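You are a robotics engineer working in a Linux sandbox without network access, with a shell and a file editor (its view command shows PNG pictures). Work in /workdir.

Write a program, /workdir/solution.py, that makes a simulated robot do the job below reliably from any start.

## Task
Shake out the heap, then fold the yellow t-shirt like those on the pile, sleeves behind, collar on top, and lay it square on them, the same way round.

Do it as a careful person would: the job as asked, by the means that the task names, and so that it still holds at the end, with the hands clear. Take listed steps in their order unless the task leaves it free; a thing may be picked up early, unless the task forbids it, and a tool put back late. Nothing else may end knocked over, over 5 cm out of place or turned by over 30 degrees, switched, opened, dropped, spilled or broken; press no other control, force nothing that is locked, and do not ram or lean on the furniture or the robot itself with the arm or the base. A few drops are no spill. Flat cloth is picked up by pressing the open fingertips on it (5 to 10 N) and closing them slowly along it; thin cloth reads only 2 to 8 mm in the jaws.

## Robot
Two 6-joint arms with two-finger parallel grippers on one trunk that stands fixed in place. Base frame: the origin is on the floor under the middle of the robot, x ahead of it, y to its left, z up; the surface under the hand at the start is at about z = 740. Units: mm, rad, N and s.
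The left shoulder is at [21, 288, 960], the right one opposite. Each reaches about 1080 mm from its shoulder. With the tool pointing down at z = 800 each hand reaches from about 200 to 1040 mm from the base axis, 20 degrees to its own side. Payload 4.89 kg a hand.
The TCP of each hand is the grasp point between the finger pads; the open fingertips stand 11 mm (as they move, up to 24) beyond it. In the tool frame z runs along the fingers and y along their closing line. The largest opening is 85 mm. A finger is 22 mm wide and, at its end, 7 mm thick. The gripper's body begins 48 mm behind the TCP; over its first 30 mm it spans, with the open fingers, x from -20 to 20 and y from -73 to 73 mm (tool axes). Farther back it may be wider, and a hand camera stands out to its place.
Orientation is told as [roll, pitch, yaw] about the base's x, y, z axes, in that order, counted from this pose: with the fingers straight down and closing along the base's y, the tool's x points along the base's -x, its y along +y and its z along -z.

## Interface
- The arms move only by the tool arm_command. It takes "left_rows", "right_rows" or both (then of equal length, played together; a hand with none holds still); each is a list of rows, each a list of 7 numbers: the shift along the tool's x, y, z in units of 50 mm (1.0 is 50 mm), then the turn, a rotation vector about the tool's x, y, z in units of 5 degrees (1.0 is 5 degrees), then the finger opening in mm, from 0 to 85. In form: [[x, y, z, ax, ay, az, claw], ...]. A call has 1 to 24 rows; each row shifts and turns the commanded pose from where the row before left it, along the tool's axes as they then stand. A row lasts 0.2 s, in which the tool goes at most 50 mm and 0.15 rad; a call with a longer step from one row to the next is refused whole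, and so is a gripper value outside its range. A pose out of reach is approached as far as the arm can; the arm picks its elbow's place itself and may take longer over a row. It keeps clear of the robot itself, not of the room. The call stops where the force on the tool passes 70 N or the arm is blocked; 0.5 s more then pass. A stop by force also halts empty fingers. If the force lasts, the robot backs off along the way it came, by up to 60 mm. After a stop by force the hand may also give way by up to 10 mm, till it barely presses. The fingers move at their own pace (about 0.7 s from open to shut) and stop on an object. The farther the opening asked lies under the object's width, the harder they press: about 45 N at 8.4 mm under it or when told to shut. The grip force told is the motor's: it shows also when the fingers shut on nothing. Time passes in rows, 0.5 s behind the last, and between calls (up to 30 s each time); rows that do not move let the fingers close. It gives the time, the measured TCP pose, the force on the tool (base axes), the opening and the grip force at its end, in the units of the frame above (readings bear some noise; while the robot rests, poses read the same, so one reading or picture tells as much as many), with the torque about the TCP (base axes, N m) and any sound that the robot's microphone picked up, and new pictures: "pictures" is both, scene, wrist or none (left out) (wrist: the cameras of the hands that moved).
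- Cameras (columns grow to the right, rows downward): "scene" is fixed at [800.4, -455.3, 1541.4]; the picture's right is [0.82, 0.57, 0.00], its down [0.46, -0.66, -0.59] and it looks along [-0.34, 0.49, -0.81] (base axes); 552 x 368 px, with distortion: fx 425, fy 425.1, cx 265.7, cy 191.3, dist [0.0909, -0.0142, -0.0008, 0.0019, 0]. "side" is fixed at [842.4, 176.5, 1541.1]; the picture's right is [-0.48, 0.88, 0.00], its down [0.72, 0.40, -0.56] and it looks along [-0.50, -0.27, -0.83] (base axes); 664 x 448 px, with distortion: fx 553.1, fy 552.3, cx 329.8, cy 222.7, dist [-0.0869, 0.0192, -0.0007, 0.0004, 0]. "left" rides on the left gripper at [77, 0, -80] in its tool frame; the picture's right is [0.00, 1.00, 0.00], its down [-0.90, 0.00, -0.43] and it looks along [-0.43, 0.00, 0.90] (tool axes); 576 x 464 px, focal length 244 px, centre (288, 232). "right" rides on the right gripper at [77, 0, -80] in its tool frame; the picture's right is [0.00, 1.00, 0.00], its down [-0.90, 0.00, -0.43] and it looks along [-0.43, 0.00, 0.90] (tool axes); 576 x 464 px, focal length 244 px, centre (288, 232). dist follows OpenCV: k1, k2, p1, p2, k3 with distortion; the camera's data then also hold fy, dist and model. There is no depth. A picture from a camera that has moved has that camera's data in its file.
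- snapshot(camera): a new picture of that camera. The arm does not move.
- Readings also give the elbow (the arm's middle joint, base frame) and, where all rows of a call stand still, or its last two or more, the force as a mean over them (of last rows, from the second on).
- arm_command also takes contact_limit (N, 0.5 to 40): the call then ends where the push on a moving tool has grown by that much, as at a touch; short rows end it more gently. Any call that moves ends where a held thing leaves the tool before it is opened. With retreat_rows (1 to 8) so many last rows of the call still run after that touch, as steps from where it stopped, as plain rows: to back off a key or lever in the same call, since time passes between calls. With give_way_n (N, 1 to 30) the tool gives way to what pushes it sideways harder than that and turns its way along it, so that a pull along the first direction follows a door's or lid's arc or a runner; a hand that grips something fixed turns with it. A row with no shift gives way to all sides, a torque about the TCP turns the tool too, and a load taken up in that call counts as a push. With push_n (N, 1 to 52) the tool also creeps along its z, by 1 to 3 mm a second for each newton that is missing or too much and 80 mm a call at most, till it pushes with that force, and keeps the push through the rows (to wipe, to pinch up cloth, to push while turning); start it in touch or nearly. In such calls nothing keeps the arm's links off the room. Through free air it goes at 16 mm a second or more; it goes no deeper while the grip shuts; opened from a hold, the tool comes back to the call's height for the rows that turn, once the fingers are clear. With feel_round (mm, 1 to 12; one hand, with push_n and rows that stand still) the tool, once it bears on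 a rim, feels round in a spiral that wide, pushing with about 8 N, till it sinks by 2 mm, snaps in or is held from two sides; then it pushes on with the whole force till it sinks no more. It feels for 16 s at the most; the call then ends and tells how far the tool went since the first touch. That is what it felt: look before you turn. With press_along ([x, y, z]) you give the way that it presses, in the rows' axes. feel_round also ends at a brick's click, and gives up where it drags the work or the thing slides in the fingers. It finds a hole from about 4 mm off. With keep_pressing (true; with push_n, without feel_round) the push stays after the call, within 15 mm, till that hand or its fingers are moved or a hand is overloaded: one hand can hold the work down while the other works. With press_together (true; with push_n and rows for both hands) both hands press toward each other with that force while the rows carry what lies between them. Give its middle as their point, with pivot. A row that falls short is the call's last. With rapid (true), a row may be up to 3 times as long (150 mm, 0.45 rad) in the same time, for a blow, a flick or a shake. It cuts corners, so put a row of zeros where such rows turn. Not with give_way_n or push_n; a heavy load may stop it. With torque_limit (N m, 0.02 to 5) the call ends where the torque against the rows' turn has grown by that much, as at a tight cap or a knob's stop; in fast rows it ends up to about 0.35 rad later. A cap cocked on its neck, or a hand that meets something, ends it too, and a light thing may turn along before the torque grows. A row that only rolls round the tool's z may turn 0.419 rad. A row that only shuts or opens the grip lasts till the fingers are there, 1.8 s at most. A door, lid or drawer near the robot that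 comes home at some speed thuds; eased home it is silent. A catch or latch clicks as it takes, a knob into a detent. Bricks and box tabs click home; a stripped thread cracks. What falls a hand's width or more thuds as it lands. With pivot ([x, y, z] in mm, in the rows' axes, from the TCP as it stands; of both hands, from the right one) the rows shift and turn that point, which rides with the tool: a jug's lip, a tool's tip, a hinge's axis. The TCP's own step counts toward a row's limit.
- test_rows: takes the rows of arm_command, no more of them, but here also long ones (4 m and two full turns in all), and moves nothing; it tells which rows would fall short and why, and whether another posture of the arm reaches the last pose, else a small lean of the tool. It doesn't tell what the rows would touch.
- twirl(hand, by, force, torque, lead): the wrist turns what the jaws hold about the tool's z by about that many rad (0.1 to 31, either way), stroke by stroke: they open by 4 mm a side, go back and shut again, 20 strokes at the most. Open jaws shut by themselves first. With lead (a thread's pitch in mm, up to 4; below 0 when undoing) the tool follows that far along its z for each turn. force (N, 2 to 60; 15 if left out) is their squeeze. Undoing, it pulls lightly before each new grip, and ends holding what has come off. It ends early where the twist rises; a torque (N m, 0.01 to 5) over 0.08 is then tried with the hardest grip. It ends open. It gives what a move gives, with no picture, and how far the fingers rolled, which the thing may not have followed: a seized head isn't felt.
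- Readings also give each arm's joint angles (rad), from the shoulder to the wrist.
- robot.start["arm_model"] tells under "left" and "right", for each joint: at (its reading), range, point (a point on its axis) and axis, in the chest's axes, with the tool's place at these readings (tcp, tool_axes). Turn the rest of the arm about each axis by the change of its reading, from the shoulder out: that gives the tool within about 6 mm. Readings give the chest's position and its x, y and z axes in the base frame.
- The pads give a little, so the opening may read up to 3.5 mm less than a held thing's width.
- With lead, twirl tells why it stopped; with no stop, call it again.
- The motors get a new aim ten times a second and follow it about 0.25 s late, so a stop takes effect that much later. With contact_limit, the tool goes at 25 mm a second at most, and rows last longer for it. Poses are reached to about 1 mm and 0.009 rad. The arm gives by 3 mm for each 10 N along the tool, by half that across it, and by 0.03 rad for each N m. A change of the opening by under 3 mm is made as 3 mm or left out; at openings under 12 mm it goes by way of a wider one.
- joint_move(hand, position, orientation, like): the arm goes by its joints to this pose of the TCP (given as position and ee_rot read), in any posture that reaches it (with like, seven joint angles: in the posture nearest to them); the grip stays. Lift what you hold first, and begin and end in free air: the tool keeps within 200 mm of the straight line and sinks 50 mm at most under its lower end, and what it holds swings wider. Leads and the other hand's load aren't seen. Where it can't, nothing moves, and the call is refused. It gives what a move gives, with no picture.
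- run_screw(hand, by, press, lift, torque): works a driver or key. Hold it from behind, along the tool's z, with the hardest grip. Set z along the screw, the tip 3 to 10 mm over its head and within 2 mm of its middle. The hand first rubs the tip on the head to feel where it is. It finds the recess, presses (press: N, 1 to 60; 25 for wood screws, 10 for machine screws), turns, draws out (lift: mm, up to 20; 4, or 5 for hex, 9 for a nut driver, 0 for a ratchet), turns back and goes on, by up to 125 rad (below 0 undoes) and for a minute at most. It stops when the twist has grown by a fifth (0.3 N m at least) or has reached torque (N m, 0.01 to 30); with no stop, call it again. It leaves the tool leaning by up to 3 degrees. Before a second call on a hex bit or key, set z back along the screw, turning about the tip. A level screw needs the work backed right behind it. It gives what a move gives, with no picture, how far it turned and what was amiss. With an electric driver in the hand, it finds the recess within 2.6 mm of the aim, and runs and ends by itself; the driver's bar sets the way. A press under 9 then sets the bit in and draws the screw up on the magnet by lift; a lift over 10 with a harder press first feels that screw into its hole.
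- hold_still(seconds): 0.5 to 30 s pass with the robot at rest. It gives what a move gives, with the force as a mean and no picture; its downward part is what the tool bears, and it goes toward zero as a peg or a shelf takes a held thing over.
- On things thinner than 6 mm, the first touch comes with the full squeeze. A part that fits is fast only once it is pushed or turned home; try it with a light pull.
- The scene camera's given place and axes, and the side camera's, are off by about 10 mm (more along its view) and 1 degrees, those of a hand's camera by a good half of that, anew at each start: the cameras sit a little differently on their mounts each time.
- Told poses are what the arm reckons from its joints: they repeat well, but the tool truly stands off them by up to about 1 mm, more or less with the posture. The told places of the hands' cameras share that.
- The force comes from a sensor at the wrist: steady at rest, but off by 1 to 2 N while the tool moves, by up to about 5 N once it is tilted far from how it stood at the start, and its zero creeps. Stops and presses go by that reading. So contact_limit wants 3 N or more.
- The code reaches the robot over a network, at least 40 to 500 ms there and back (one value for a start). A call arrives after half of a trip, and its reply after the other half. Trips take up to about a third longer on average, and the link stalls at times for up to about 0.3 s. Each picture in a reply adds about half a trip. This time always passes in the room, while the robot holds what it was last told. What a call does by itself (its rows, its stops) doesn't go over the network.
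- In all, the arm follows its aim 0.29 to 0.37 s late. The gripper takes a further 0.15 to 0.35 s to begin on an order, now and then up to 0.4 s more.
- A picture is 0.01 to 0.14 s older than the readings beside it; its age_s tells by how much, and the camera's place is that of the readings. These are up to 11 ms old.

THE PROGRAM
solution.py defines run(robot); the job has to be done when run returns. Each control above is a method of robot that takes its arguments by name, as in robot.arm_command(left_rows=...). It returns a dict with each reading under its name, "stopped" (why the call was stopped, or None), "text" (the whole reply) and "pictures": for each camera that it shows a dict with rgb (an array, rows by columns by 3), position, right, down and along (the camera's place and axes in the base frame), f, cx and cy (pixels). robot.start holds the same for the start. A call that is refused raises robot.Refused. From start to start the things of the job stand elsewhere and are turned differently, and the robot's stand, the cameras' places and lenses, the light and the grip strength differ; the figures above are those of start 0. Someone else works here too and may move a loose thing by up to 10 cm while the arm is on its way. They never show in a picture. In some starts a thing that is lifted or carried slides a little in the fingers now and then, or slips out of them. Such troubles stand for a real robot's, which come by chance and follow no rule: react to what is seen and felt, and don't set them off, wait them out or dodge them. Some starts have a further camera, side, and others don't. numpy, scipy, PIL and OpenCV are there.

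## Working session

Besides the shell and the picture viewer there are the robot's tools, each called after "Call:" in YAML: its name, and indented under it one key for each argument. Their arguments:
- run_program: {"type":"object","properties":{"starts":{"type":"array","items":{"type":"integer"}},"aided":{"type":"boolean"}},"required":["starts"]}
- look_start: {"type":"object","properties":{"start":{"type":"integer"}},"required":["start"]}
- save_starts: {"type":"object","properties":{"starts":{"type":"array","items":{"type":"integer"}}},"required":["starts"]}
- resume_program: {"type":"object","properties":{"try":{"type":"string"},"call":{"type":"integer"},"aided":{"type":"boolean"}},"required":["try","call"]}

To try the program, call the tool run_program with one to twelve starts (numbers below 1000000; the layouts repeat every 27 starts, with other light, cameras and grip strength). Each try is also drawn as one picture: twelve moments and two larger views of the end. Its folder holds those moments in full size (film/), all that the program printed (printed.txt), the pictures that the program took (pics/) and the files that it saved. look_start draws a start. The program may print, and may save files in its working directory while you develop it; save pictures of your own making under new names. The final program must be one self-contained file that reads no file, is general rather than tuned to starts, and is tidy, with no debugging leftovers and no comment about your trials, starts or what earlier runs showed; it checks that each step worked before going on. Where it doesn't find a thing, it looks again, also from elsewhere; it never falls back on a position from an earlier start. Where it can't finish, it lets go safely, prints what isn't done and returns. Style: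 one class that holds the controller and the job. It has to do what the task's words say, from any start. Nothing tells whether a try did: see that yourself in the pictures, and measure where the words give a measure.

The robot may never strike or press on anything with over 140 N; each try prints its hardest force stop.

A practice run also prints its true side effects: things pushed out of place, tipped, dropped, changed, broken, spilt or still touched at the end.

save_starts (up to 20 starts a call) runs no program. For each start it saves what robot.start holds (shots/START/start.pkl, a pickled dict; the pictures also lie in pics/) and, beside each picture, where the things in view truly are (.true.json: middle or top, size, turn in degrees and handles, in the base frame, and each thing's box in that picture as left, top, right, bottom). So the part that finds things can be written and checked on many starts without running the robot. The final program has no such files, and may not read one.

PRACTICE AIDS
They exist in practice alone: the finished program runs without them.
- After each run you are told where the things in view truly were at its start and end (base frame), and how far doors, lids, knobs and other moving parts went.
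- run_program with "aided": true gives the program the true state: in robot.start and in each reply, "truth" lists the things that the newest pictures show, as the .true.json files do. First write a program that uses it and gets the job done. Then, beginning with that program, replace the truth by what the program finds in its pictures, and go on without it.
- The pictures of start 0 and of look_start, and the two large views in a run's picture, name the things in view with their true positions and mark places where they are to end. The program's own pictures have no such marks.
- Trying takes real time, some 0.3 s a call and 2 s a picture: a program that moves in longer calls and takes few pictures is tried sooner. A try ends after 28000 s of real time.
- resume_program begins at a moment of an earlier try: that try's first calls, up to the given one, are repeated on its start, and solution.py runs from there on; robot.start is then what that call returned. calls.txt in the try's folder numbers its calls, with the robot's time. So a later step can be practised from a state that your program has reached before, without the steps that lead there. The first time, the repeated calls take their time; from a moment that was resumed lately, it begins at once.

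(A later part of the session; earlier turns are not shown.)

View /workdir/tmp/m0.jpg

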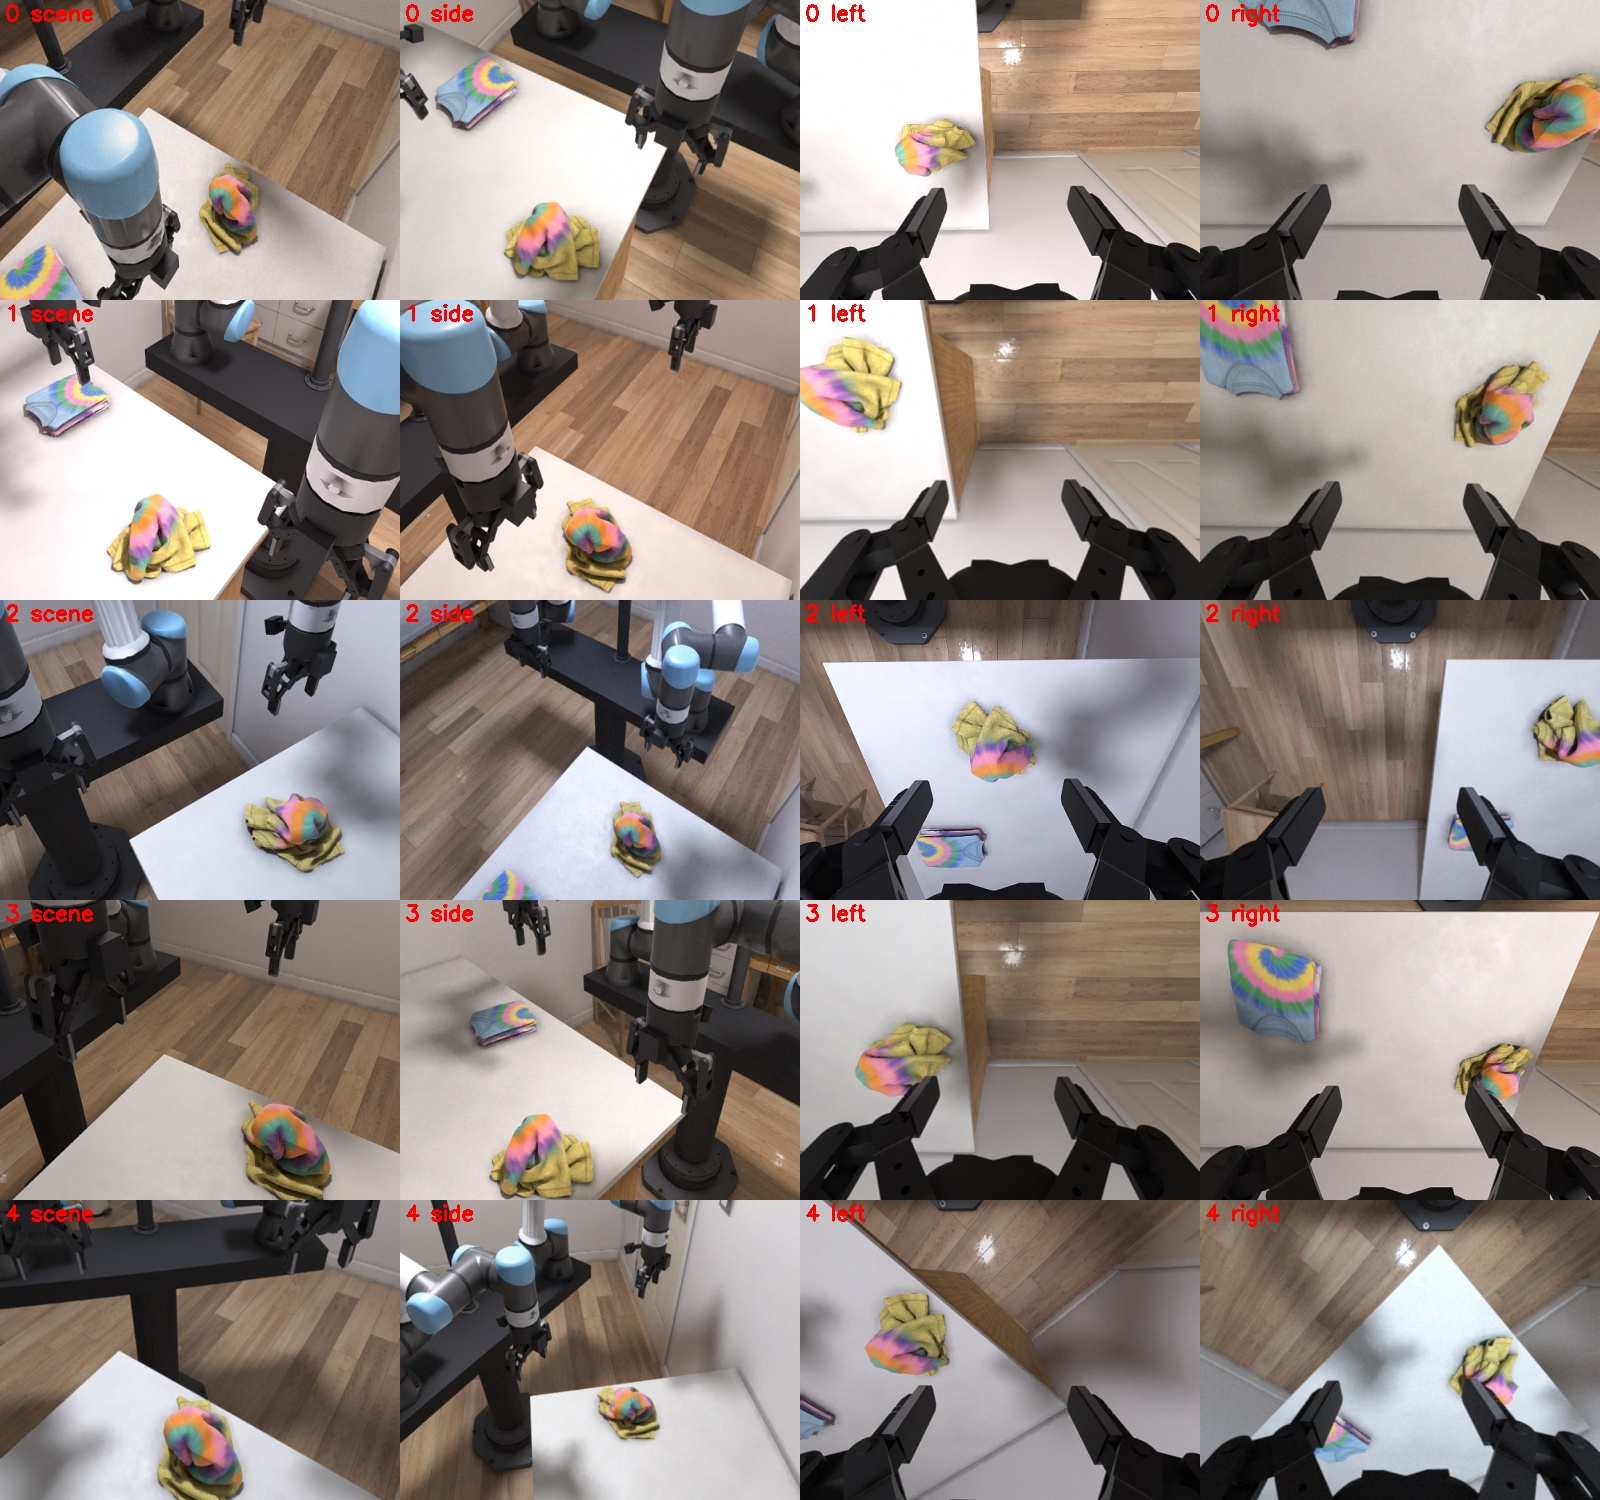

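View /workdir/tmp/m1.jpg

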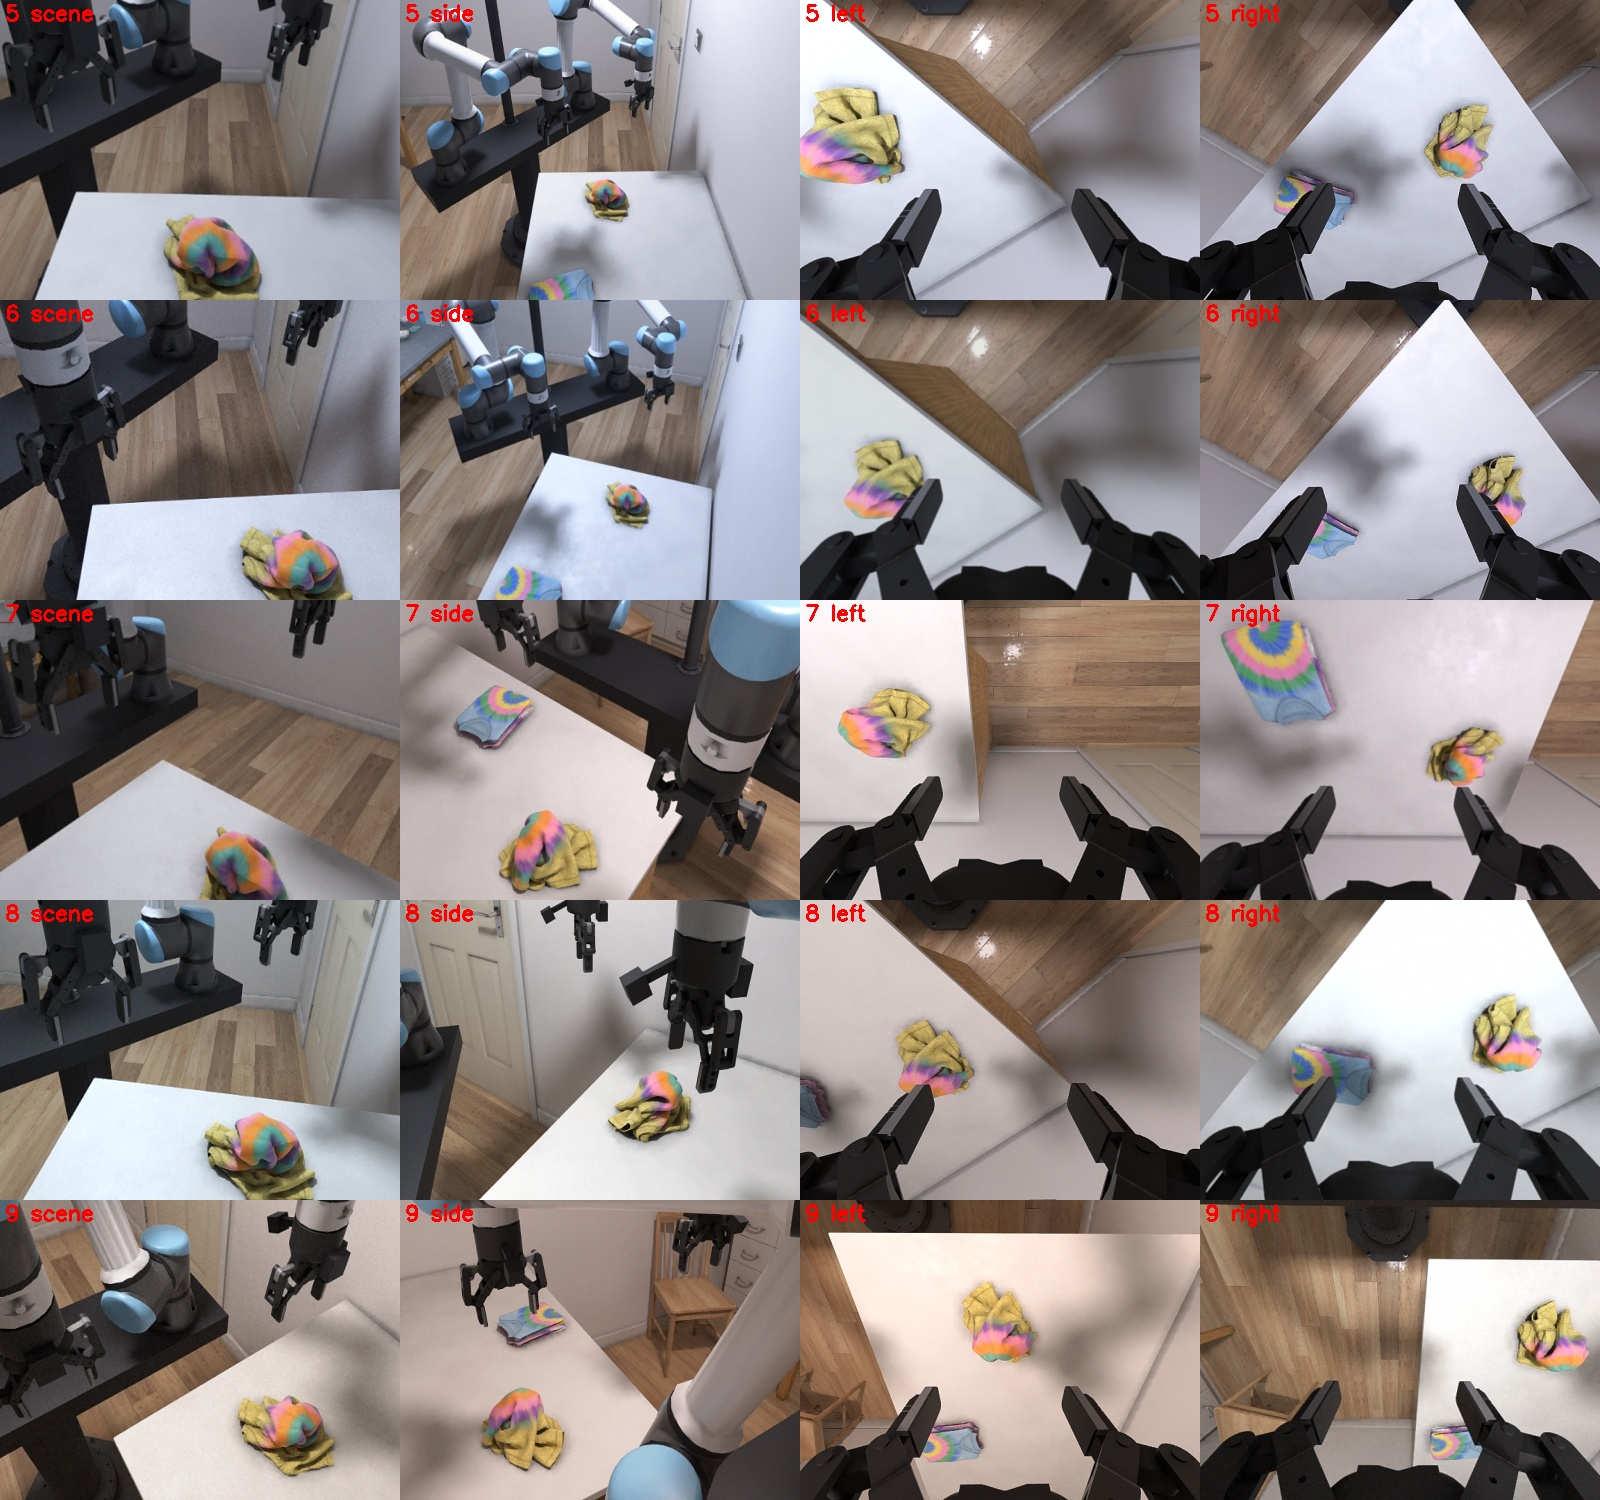

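View /workdir/tmp/m2.jpg

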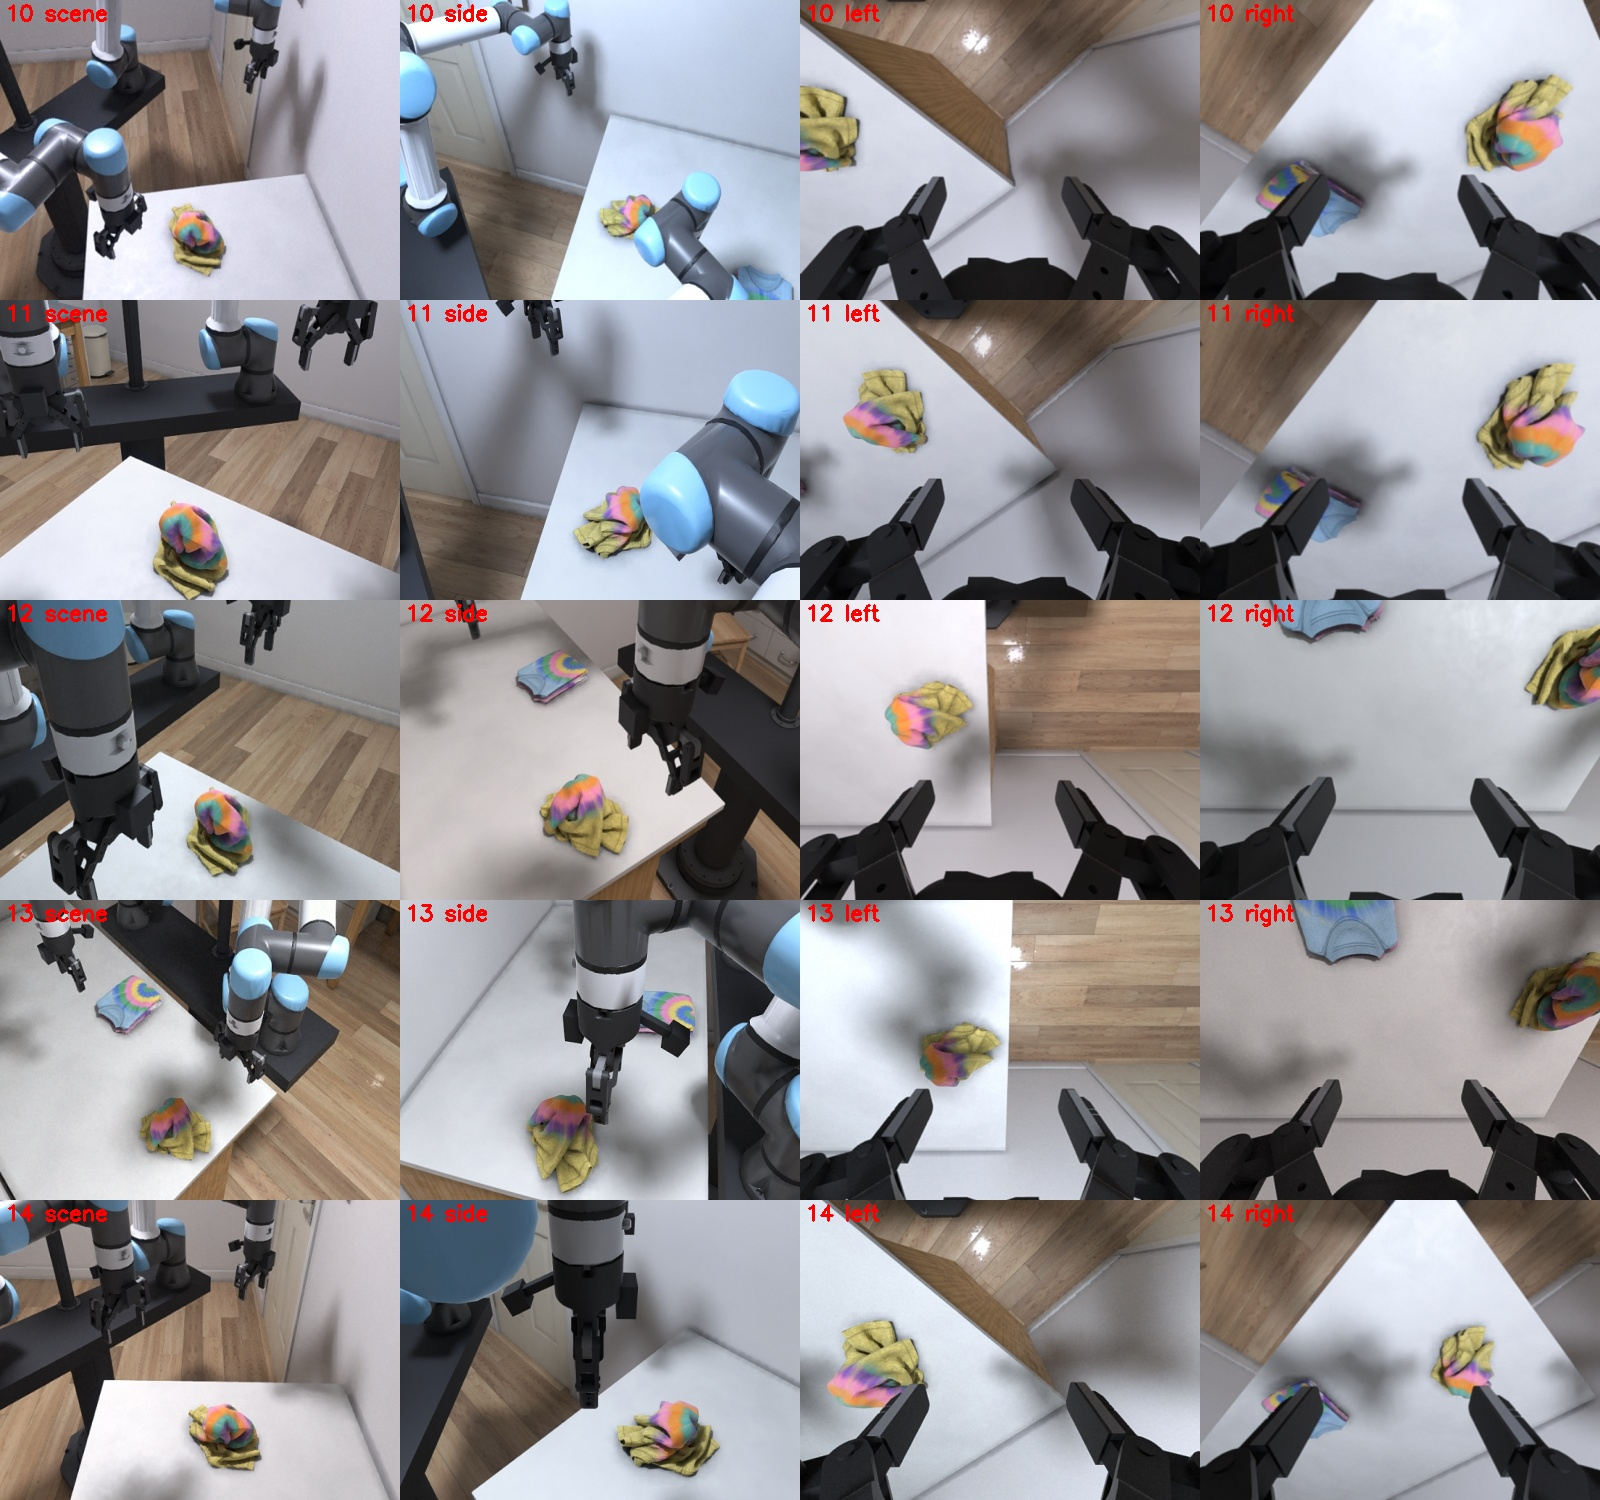

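```bash
cd /workdir; cat > tmp/ortho.py <<'E'
import pickle, json, glob, numpy as np, cv2
def project(p, P):
    d=P-p['position']; x=d@p['right']; y=d@p['down']; z=d@p['along']
    zz=np.maximum(z,1e-3); x=x/zz; y=y/zz
    r2=x*x+y*y
    ok=z>1
    if 'dist' in p:
        k1,k2,p1,p2,k3=p['dist']; k=1+k1*r2+k2*r2*r2+k3*r2**3
        ok&=r2<1.5
        x,y=x*k+2*p1*x*y+p2*(r2+2*x*x), y*k+p1*(r2+2*y*y)+2*p2*x*y
    return x*p['f']+p['cx'], y*p.get('fy',p['f'])+p['cy'], ok
ims=[]
for s in range(27):
    d=pickle.load(open(f'shots/{s}/start.pkl','rb'))
    xs=np.arange(1600,-100,-6.); ys=np.arange(1100,-1100,-6.)
    X,Y=np.meshgrid(xs,ys,indexing='ij'); P=np.dstack([X,Y,0*X+740])
    acc=[]
    for c,p in d['pictures'].items():
        u,v,ok=project(p,P); h,w=p['rgb'].shape[:2]
        ok&=(u>0)&(u<w-1)&(v>0)&(v<h-1)
        im=cv2.remap(p['rgb'],u.astype('f4'),v.astype('f4'),cv2.INTER_LINEAR).astype('f4')
        im[~ok]=0; acc.append(im)
    acc=np.array(acc); b=acc.min(-1).argmax(0)
    im=np.take_along_axis(acc,b[None,...,None],0)[0].astype('u1').copy()
    for y in (420,-420): cv2.circle(im,(int((1100-y)/6),int((1600-60)/6)),5,(255,0,0),-1); cv2.circle(im,(int((1100-y)/6),int((1600-60)/6)),int(850/6),(255,0,0),1)
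    cv2.putText(im,str(s),(5,20),0,0.7,(255,0,0),2)
    ims.append(im)
    t=[t for t in json.load(open(f'shots/{s}/pics/000_scene.true.json'))['things'] if 'yellow' in t['name']][0]
    oc=np.array(t['own_corners']+[t['neck']])-t['centre']
    a=np.arctan2(oc[0,1],oc[0,0]); R=np.array([[np.cos(a),np.sin(a)],[-np.sin(a),np.cos(a)]])
    print(s,round(np.degrees(a)),np.round(oc[:,:2]@R.T).astype(int).tolist())
ims+=[ims[0]*0]*3
cv2.imwrite('tmp/o.jpg',np.vstack([np.hstack(ims[i*5:i*5+5]) for i in range(6)])[:,:,::-1])
E
python3 tmp/ortho.py
```

```text
0 -14 [[80, 0], [8, -4], [-37, 103], [47, -81], [-84, 34]]
1 19 [[80, 0], [8, -4], [-38, 103], [46, -81], [-85, 33]]
2 96 [[81, 0], [8, -4], [-39, 102], [46, -81], [-85, 33]]
3 8 [[81, 0], [9, -4], [-38, 102], [47, -81], [-84, 32]]
4 49 [[80, 0], [8, -5], [-39, 102], [47, -82], [-84, 32]]
5 43 [[80, 0], [8, -5], [-39, 101], [47, -81], [-85, 31]]
6 57 [[80, 0], [7, -4], [-38, 103], [46, -81], [-85, 34]]
7 6 [[81, 0], [8, -4], [-39, 102], [47, -81], [-85, 33]]
8 74 [[80, 0], [8, -4], [-40, 102], [48, -81], [-85, 32]]
9 84 [[81, 0], [8, -4], [-39, 102], [47, -81], [-85, 32]]
10 26 [[80, 0], [8, -4], [-38, 102], [47, -80], [-85, 33]]
11 48 [[81, 0], [8, -4], [-39, 103], [47, -80], [-85, 33]]
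12 -5 [[80, 0], [8, -4], [-39, 102], [47, -81], [-85, 33]]
13 -3 [[81, 0], [8, -5], [-39, 102], [48, -81], [-85, 32]]
14 54 [[80, 0], [8, -4], [-39, 102], [46, -81], [-85, 32]]
15 47 [[80, 0], [8, -4], [-39, 102], [47, -80], [-85, 33]]
16 53 [[80, 0], [7, -5], [-39, 102], [47, -81], [-85, 32]]
17 63 [[80, 0], [8, -4], [-37, 103], [46, -81], [-85, 34]]
18 73 [[81, 0], [8, -4], [-37, 103], [47, -81], [-85, 33]]
19 34 [[81, 0], [8, -4], [-38, 103], [47, -81], [-85, 33]]
20 62 [[81, 0], [8, -5], [-38, 102], [47, -81], [-85, 32]]
21 115 [[80, 0], [8, -4], [-39, 102], [47, -81], [-85, 33]]
22 30 [[81, 0], [8, -4], [-38, 102], [48, -80], [-84, 32]]
23 49 [[80, 0], [8, -5], [-39, 102], [47, -81], [-85, 31]]
24 30 [[81, 0], [8, -4], [-38, 103], [47, -81], [-85, 33]]
25 31 [[80, 0], [8, -4], [-39, 103], [48, -81], [-85, 33]]
26 -18 [[80, 0], [8, -5], [-40, 102], [47, -81], [-85, 31]]
```

View /workdir/tmp/o.jpg

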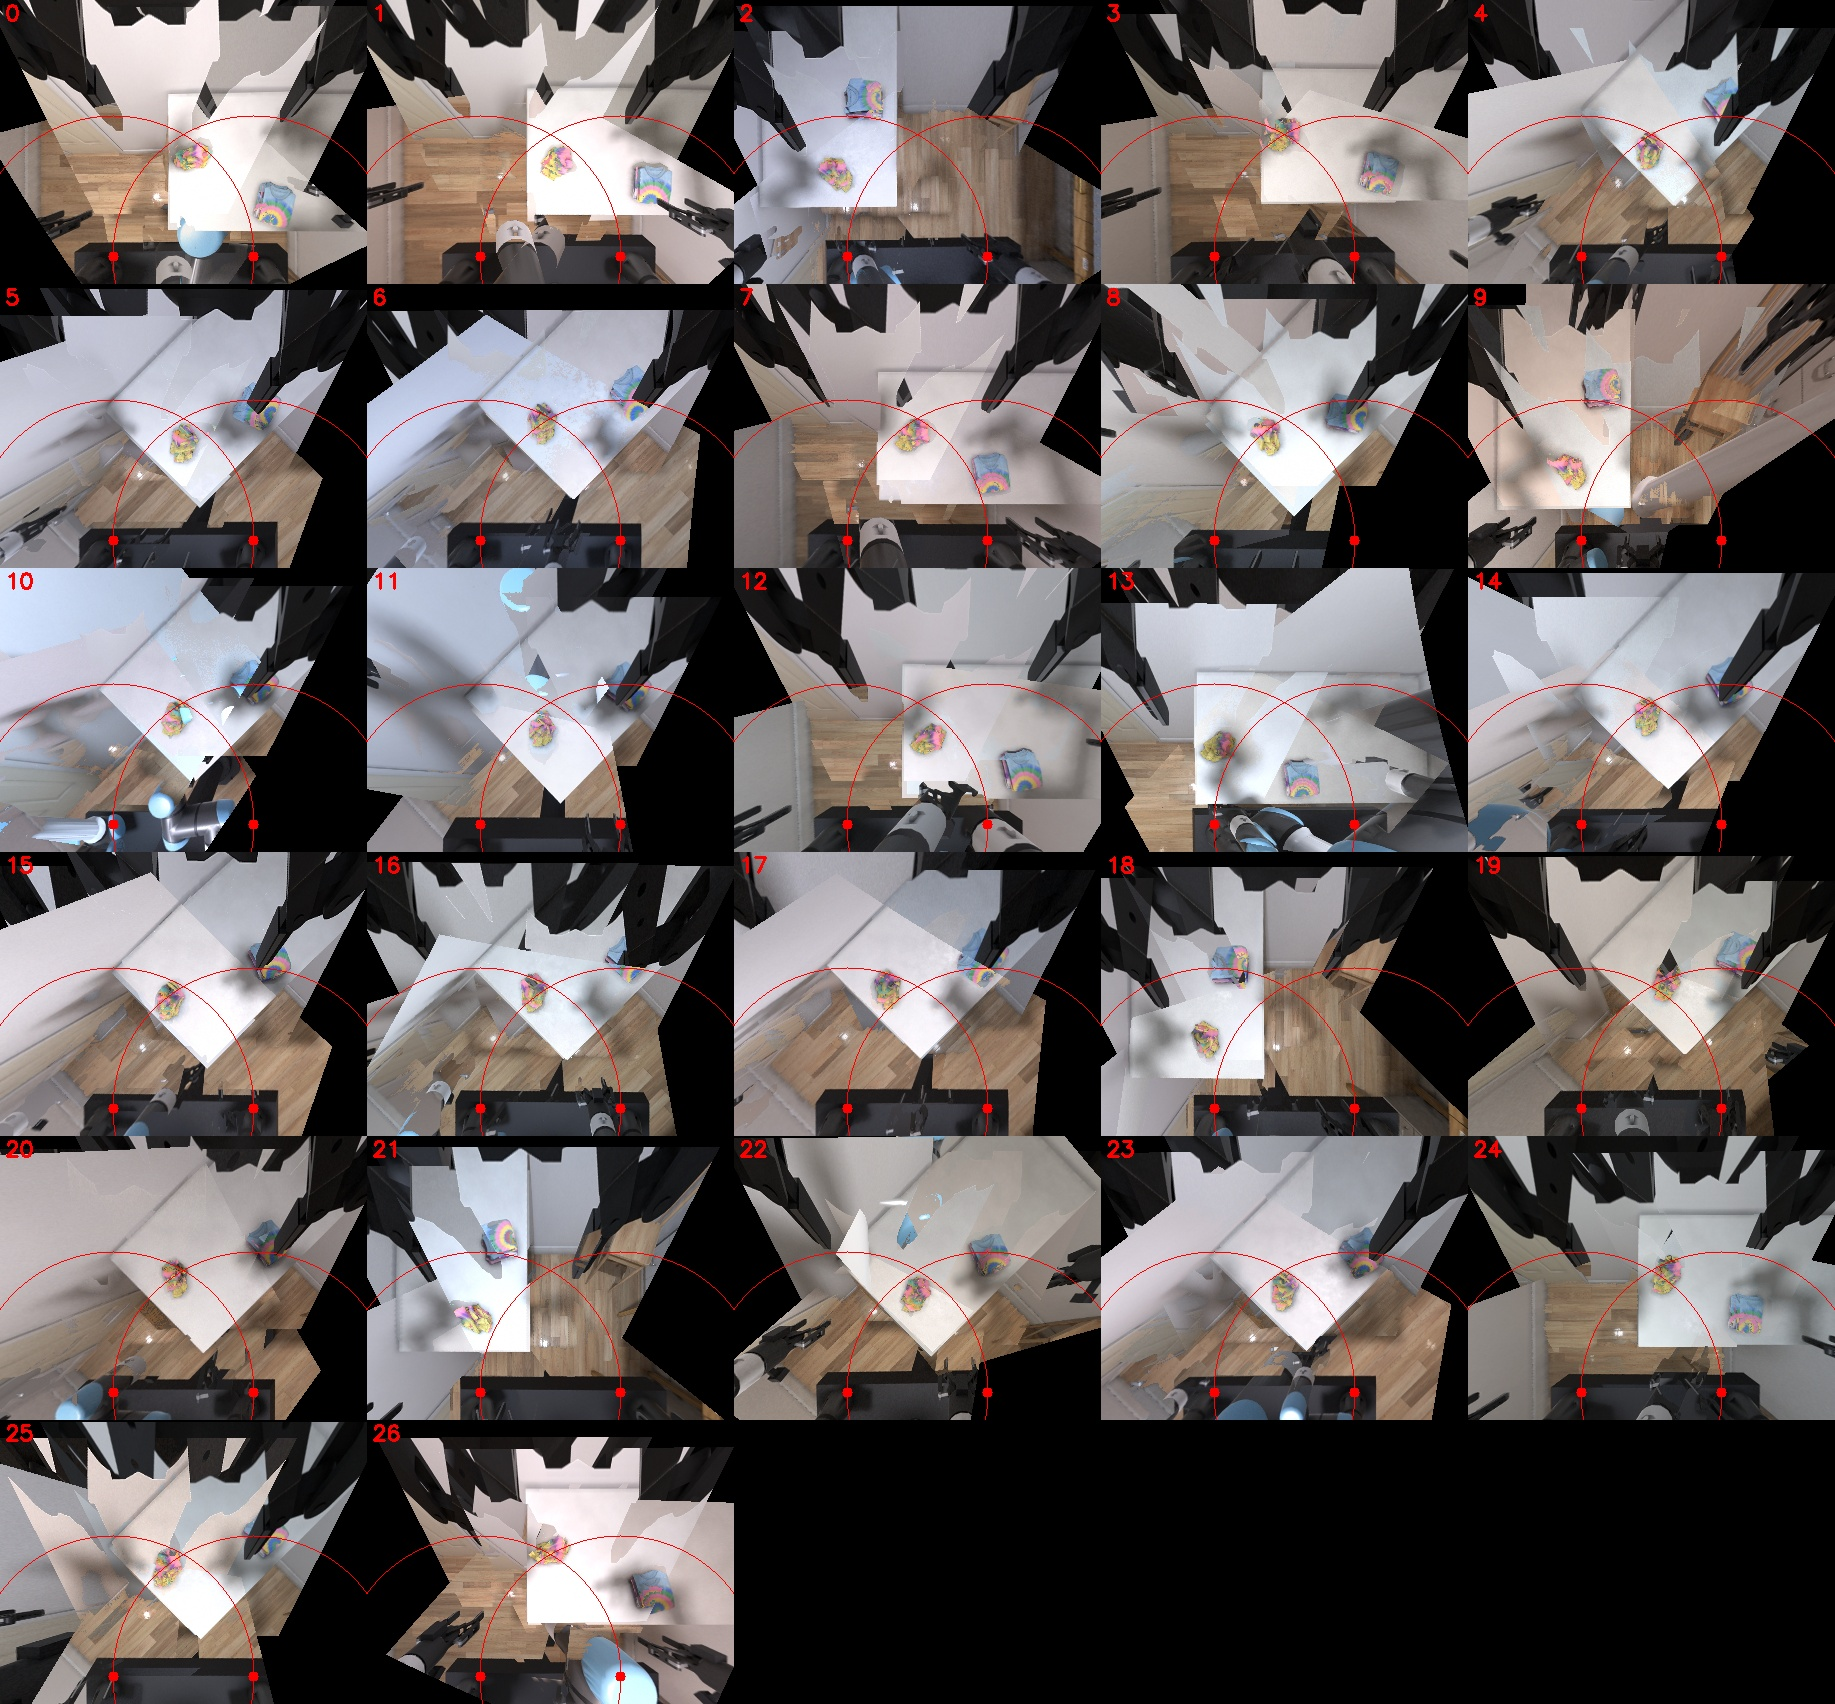

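```bash
cd /workdir; mkdir -p dev; cat > dev/base.py <<'E'
import time, pickle
import numpy as np, cv2
from scipy.spatial.transform import Rotation as Rot, Slerp
R0 = np.diag([-1., 1., -1.])
H = ('left', 'right')
def rot(yaw=0, tilt=0, tdir=0):
    """yaw deg about z; then the fingertips are tilted by tilt deg toward azimuth tdir"""
    a = np.radians(tdir)
    return Rot.from_rotvec(np.radians(tilt)*np.array([np.sin(a), -np.cos(a), 0])).as_matrix() @ Rot.from_euler('z', yaw, degrees=True).as_matrix() @ R0
class B:
    def __init__(s, robot):
        s.r = robot; s.last = robot.start; s.t0 = time.time(); s.n = 0
        s.g = {h: 85. if robot.start[h+'_finger_gap'] > 80 else (0. if robot.start[h+'_grip_force']>5 else robot.start[h+'_finger_gap']) for h in H}
    def p(s, h): return np.array(s.last[h+'_position'], float)
    def R(s, h): return Rot.from_euler('xyz', s.last[h+'_ee_rot']).as_matrix() @ R0
    def call(s, **k):
        t = time.time()
        r = s.r.arm_command(**k); s.last = r; s.n += 1
        print(f"#{s.n} t={r['time_s']:.1f} real={time.time()-t:.1f}", *[f"{h[0]} {r[h+'_position']} g={r[h+'_finger_gap']} F={r[h+'_wrist_force']}" for h in H if h+'_rows' in k], r['stopped'] or '', flush=True)
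        extra=[l for l in r['text'].split('\n') if not l.startswith(('left_','right_','time_s','chest','pictures'))]
        if extra: print('   ', extra)
        s.truth(r)
        return r
    def truth(s, r):
        for t in r.get('truth', []) or []:
            if isinstance(t, dict) and 'yellow' in t['name']: print('    T', {k: v for k, v in t.items() if k not in ('name', 'box','corners')})
    def rows(s, h, poses):
        p, R = s.p(h), s.R(h); out = []
        for q, Q, g in poses:
            out.append([*(R.T@(q-p)/50), *(np.degrees(Rot.from_matrix(R.T@Q).as_rotvec())/5), float(g)]); p, R = q, Q
        return [[float(x) for x in r] for r in out]
    def play(s, paths, pictures=None, **k):
        n = len(next(iter(paths.values())))
        for i in range(0, n, 24):
            kk = dict(k)
            if pictures and i+24 >= n: kk['pictures'] = pictures
            r = s.call(**{h+'_rows': s.rows(h, P[i:i+24]) for h, P in paths.items()}, **kk)
            for h, P in paths.items(): s.g[h] = P[min(i+24, n)-1][2]
            if r['stopped']: break
        return r
    def path(s, way, step=45, astep=0.13):
        """way: {hand: [(p,R,g),...]}; None keeps"""
        cur = {h: (s.p(h), s.R(h), s.g[h]) for h in way}; out = {h: [] for h in way}
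        for i in range(len(next(iter(way.values())))):
            tg = {}
            for h in way:
                w = list(way[h][i])+[None]*3
                tg[h] = (cur[h][0] if w[0] is None else np.array(w[0], float), cur[h][1] if w[1] is None else w[1], cur[h][2] if w[2] is None else w[2])
            n = max(1, max(int(np.ceil(max(np.linalg.norm(tg[h][0]-cur[h][0])/step, Rot.from_matrix(cur[h][1].T@tg[h][1]).magnitude()/astep))) for h in way))
            for h in way:
                v = Rot.from_matrix(cur[h][1].T@tg[h][1]).as_rotvec()
                for j in range(1, n+1):
                    out[h].append((cur[h][0]+(tg[h][0]-cur[h][0])*j/n, cur[h][1]@Rot.from_rotvec(v*j/n).as_matrix(), tg[h][2]))
            cur = tg
        return out
    def go(s, step=45, astep=0.13, left=None, right=None, **k):
        way = {h: w for h, w in (('left', left), ('right', right)) if w}
        return s.play(s.path(way, step, astep), **k)
    def grip(s, **g):
        return s.play({h: [(s.p(h), s.R(h), v)] for h, v in g.items()})
    def snap(s, *cams):
        out = {}
        for c in cams:
            t = time.time(); r = s.r.snapshot(camera=c); s.n += 1; out[c] = r['pictures'][c]
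            print(f"#{s.n} snap {c} real={time.time()-t:.1f}"); s.truth(r)
        return out
E
cat > dev/e1.py <<'E'
def run(robot):
    import os
    print(os.getcwd(), os.path.exists('/workdir/dev'), os.cpu_count())
    b = B(robot)
    b.go(left=[([640,-40,1000],rot(0,25,180))], right=[([480,-520,950],rot(0,25,180))], pictures='wrist')
    b.go(left=[([654,-61,900],rot(0)),([654,-61,800],None)], right=[([500,-520,1100],rot(0))]*2)
    b.grip(left=0)
    b.go(left=[([600,-100,1300],None)], pictures='both')
    b.snap('side')
E
cat dev/base.py dev/e1.py > solution.py
```

```text
(no output)
```

Call:
run_program:
  starts: [0]
  aided: true

```text
start 0: the program ran to its end; ended at 14 s after 5 calls; force stops 0; side effects: tee is still touched; picture: runs/004_start0/film.png
truly, at the start (base frame, mm): yellow tie-dyed t-shirt middle [654.0, -61.0, 774.0], its own corners (two of the hem, then the upper outer ends) [[732.0, -80.0, 742.0], [661.0, -67.0, 741.0], [642.0, 48.0, 741.0], [680.0, -151.0, 741.0]], the middle of its top edge [580.0, -8.0, 748.0], 20% lying open; folded blue t-shirt middle [402.0, -516.0, 771.0], turned -105.0 degrees; folded pink t-shirt middle [407.0, -520.0, 750.0], turned -106.0 degrees
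truly, at the end (base frame, mm): yellow tie-dyed t-shirt middle [607.0, -95.0, 1160.0], its own corners (two of the hem, then the upper outer ends) [[676.0, -77.0, 1087.0], [628.0, -86.0, 1130.0], [582.0, -39.0, 1083.0], [647.0, -127.0, 1000.0]], the middle of its top edge [520.0, -79.0, 1118.0], 13% lying open; folded blue t-shirt middle [402.0, -516.0, 771.0], turned -105.0 degrees; folded pink t-shirt middle [407.0, -520.0, 750.0], turned -106.0 degrees
/workdir/runs/004_start0 True 2
#1 t=2.9 real=2.9 l [639.9, -39.0, 1000.7] g=85.2 F=[-1.2, -1.3, -0.2] r [480.2, -519.4, 950.1] g=85.2 F=[-1.4, 1.7, -1.3] 
    ["left joints allow a turn about the tool's z of: [3.316, -2.618]", "right joints allow a turn about the tool's z of: [3.316, -2.618]"]
    T {'centre': [654.0, -61.0, 774.0], 'top_z': 857.0, 'own_corners': [[732.0, -80.0, 742.0], [661.0, -67.0, 741.0], [642.0, 48.0, 741.0], [680.0, -151.0, 741.0]], 'lies_open': 0.2, 'neck': [580.0, -8.0, 748.0]}
#2 t=6.4 real=10.6 l [654.8, -62.3, 799.0] g=85.2 F=[0.0, 0.0, 0.5] r [499.8, -519.6, 1100.2] g=85.2 F=[-0.4, -0.5, 0.3] 
    ["left joints allow a turn about the tool's z of: [3.491, -2.443]", "right joints allow a turn about the tool's z of: [3.491, -2.443]"]
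    T {'centre': [654.0, -62.0, 768.0], 'top_z': 828.0, 'own_corners': [[732.0, -80.0, 742.0], [661.0, -66.0, 741.0], [642.0, 48.0, 741.0], [680.0, -151.0, 741.0]], 'lies_open': 0.2, 'neck': [579.0, -8.0, 749.0]}
#3 t=10.2 real=36.3 l [654.5, -62.3, 799.9] g=9.6 F=[-0.4, 0.4, 0.9] 
    ["left joints allow a turn about the tool's z of: [3.491, -2.443]"]
    T {'centre': [653.0, -66.0, 766.0], 'top_z': 830.0, 'own_corners': [[733.0, -81.0, 742.0], [662.0, -62.0, 741.0], [646.0, 42.0, 744.0], [680.0, -151.0, 741.0]], 'lies_open': 0.19, 'neck': [578.0, -6.0, 748.0]}
#4 t=13.4 real=35.9 l [606.1, -94.6, 1230.0] g=9.6 F=[0.0, 0.3, -0.2] 
    ['left hand out of reach, approached as far as the arm can: row 11 (row 11: joint 3 at its end (1 is at the shoulder); short by 28.0 mm and 0.0 rad)', "left joints allow a turn about the tool's z of: [3.491, -2.443]"]
    T {'centre': [607.0, -94.0, 1160.0], 'top_z': 1260.0, 'own_corners': [[676.0, -77.0, 1087.0], [628.0, -85.0, 1130.0], [581.0, -38.0, 1083.0], [648.0, -121.0, 999.0]], 'lies_open': 0.13, 'neck': [519.0, -79.0, 1119.0]}
#5 snap side real=7.4
    T {'centre': [607.0, -94.0, 1160.0], 'top_z': 1260.0, 'own_corners': [[677.0, -78.0, 1087.0], [628.0, -85.0, 1130.0], [582.0, -38.0, 1083.0], [647.0, -122.0, 999.0]], 'lies_open': 0.13, 'neck': [520.0, -78.0, 1118.0]}
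```

```bash
cd /workdir; ls -R runs/004_start0; cat runs/004_start0/calls.txt | cut -c1-300
```

```text
runs/004_start0:
calls.txt
film
film.png
pics
printed.txt
solution.py

runs/004_start0/film:
00_0s.png
01_0s.png
02_6s.png
03_6s.png
04_6s.png
05_6s.png
06_13s.png
07_13s.png
08_13s.png
09_13s.png
10_14s.png
11_14s.png

runs/004_start0/pics:
000_left.json
000_left.png
000_right.json
000_right.png
000_scene.json
000_scene.png
000_side.json
000_side.png
001_left.json
001_left.png
001_right.json
001_right.png
005_left.json
005_left.png
005_scene.json
005_scene.png
006_side.json
006_side.png
1 2.9 s arm_command
2 6.4 s arm_command
3 10.2 s arm_command
4 13.4 s arm_command
5 14.0 s snapshot
```

View /workdir/runs/004_start0/film.png

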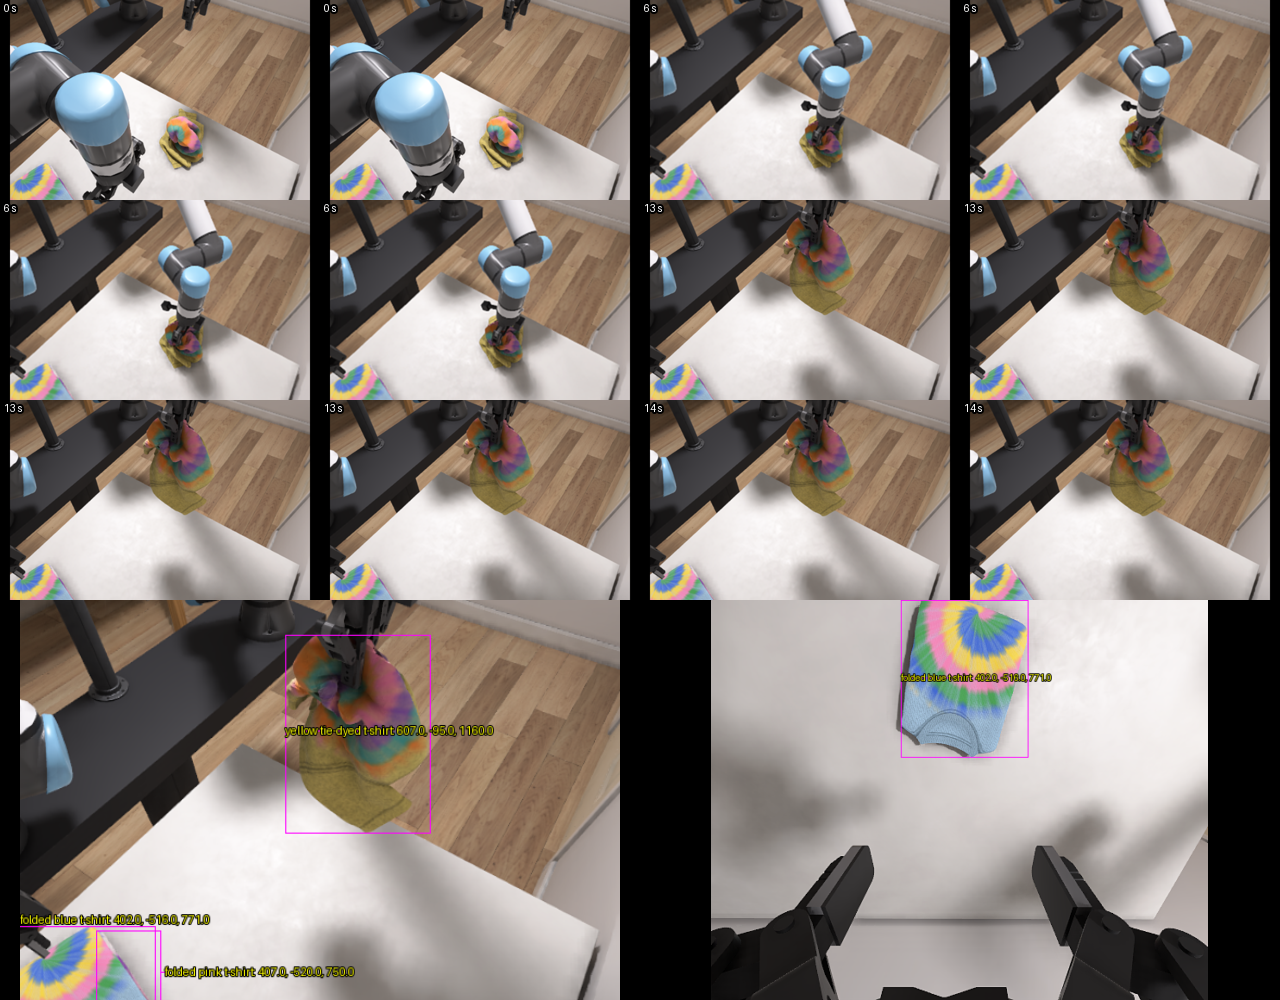

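```bash
cd /workdir; cat > dev/mont.py <<'E'
import sys, cv2, numpy as np, os
def mont(files, out, cols=3, w=560):
    ims=[]
    for f in files:
        im=cv2.imread(f) if isinstance(f,str) else f
        h=int(w*0.8); s=min(w/im.shape[1],h/im.shape[0])
        im=cv2.resize(im,None,fx=s,fy=s,interpolation=cv2.INTER_AREA if s<1 else cv2.INTER_CUBIC)
        c=np.zeros((h,w,3),'u1'); c[:im.shape[0],:im.shape[1]]=im[:h,:w]
        if isinstance(f,str): cv2.putText(c,os.path.basename(f)[:-4],(4,16),0,0.55,(0,0,255),2)
        ims.append(c)
    cols=min(cols,len(ims))
    while len(ims)%cols: ims.append(ims[0]*0)
    cv2.imwrite(out,np.vstack([np.hstack(ims[i:i+cols]) for i in range(0,len(ims),cols)]),[cv2.IMWRITE_JPEG_QUALITY,90])
if __name__=='__main__':
    mont(sys.argv[3:],'/workdir/tmp/v.jpg',int(sys.argv[1]),int(sys.argv[2]))
E
cd runs/004_start0/pics; python3 /workdir/dev/mont.py 2 700 001_left.png 001_right.png 005_left.png 006_side.png; ps aux 2>/dev/null| head -20
```

```text
USER       PID %CPU %MEM    VSZ   RSS TTY      STAT START   TIME COMMAND
root         1  0.4  0.3  64640 12600 ?        S<Ll 01:12   0:03 /process_api --firecracker-init --addr 0.0.0.0:2024 --max-ws-buffer-size 32768 --block-local-connections --log-vsock-port 5002 --control-vsock-port 5001 --listen-vsock-port 2024 --tcp-readiness-only --auth-required
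root         2  0.0  0.0      0     0 ?        S    01:12   0:00 [kthreadd]
root         3  0.0  0.0      0     0 ?        S    01:12   0:00 [pool_workqueue_release]
root         4  0.0  0.0      0     0 ?        I<   01:12   0:00 [kworker/R-rcu_gp]
root         5  0.0  0.0      0     0 ?        I<   01:12   0:00 [kworker/R-sync_wq]
root         6  0.0  0.0      0     0 ?        I<   01:12   0:00 [kworker/R-kvfree_rcu_reclaim]
root         7  0.0  0.0      0     0 ?        I<   01:12   0:00 [kworker/R-slub_flushwq]
root         8  0.0  0.0      0     0 ?        I<   01:12   0:00 [kworker/R-netns]
root         9  0.0  0.0      0     0 ?        I    01:12   0:00 [kworker/0:0-mm_percpu_wq]
root        10  0.0  0.0      0     0 ?        I<   01:12   0:00 [kworker/0:0H-kblockd]
root        13  0.0  0.0      0     0 ?        I<   01:12   0:00 [kworker/R-mm_percpu_wq]
root        14  0.0  0.0      0     0 ?        S    01:12   0:00 [ksoftirqd/0]
root        15  0.0  0.0      0     0 ?        I    01:12   0:00 [rcu_preempt]
root        16  0.0  0.0      0     0 ?        S    01:12   0:00 [rcu_exp_par_gp_kthread_worker/0]
root        17  0.0  0.0      0     0 ?        S    01:12   0:00 [rcu_exp_gp_kthread_worker]
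root        18  0.0  0.0      0     0 ?        S    01:12   0:00 [migration/0]
root        19  0.0  0.0      0     0 ?        I<   01:12   0:00 [kworker/R-vmap_drain]
root        20  0.0  0.0      0     0 ?        I<   01:12   0:00 [kworker/R-vmap_drain_helpers]
root        21  0.0  0.0      0     0 ?        S    01:12   0:00 [cpuhp/0]
```

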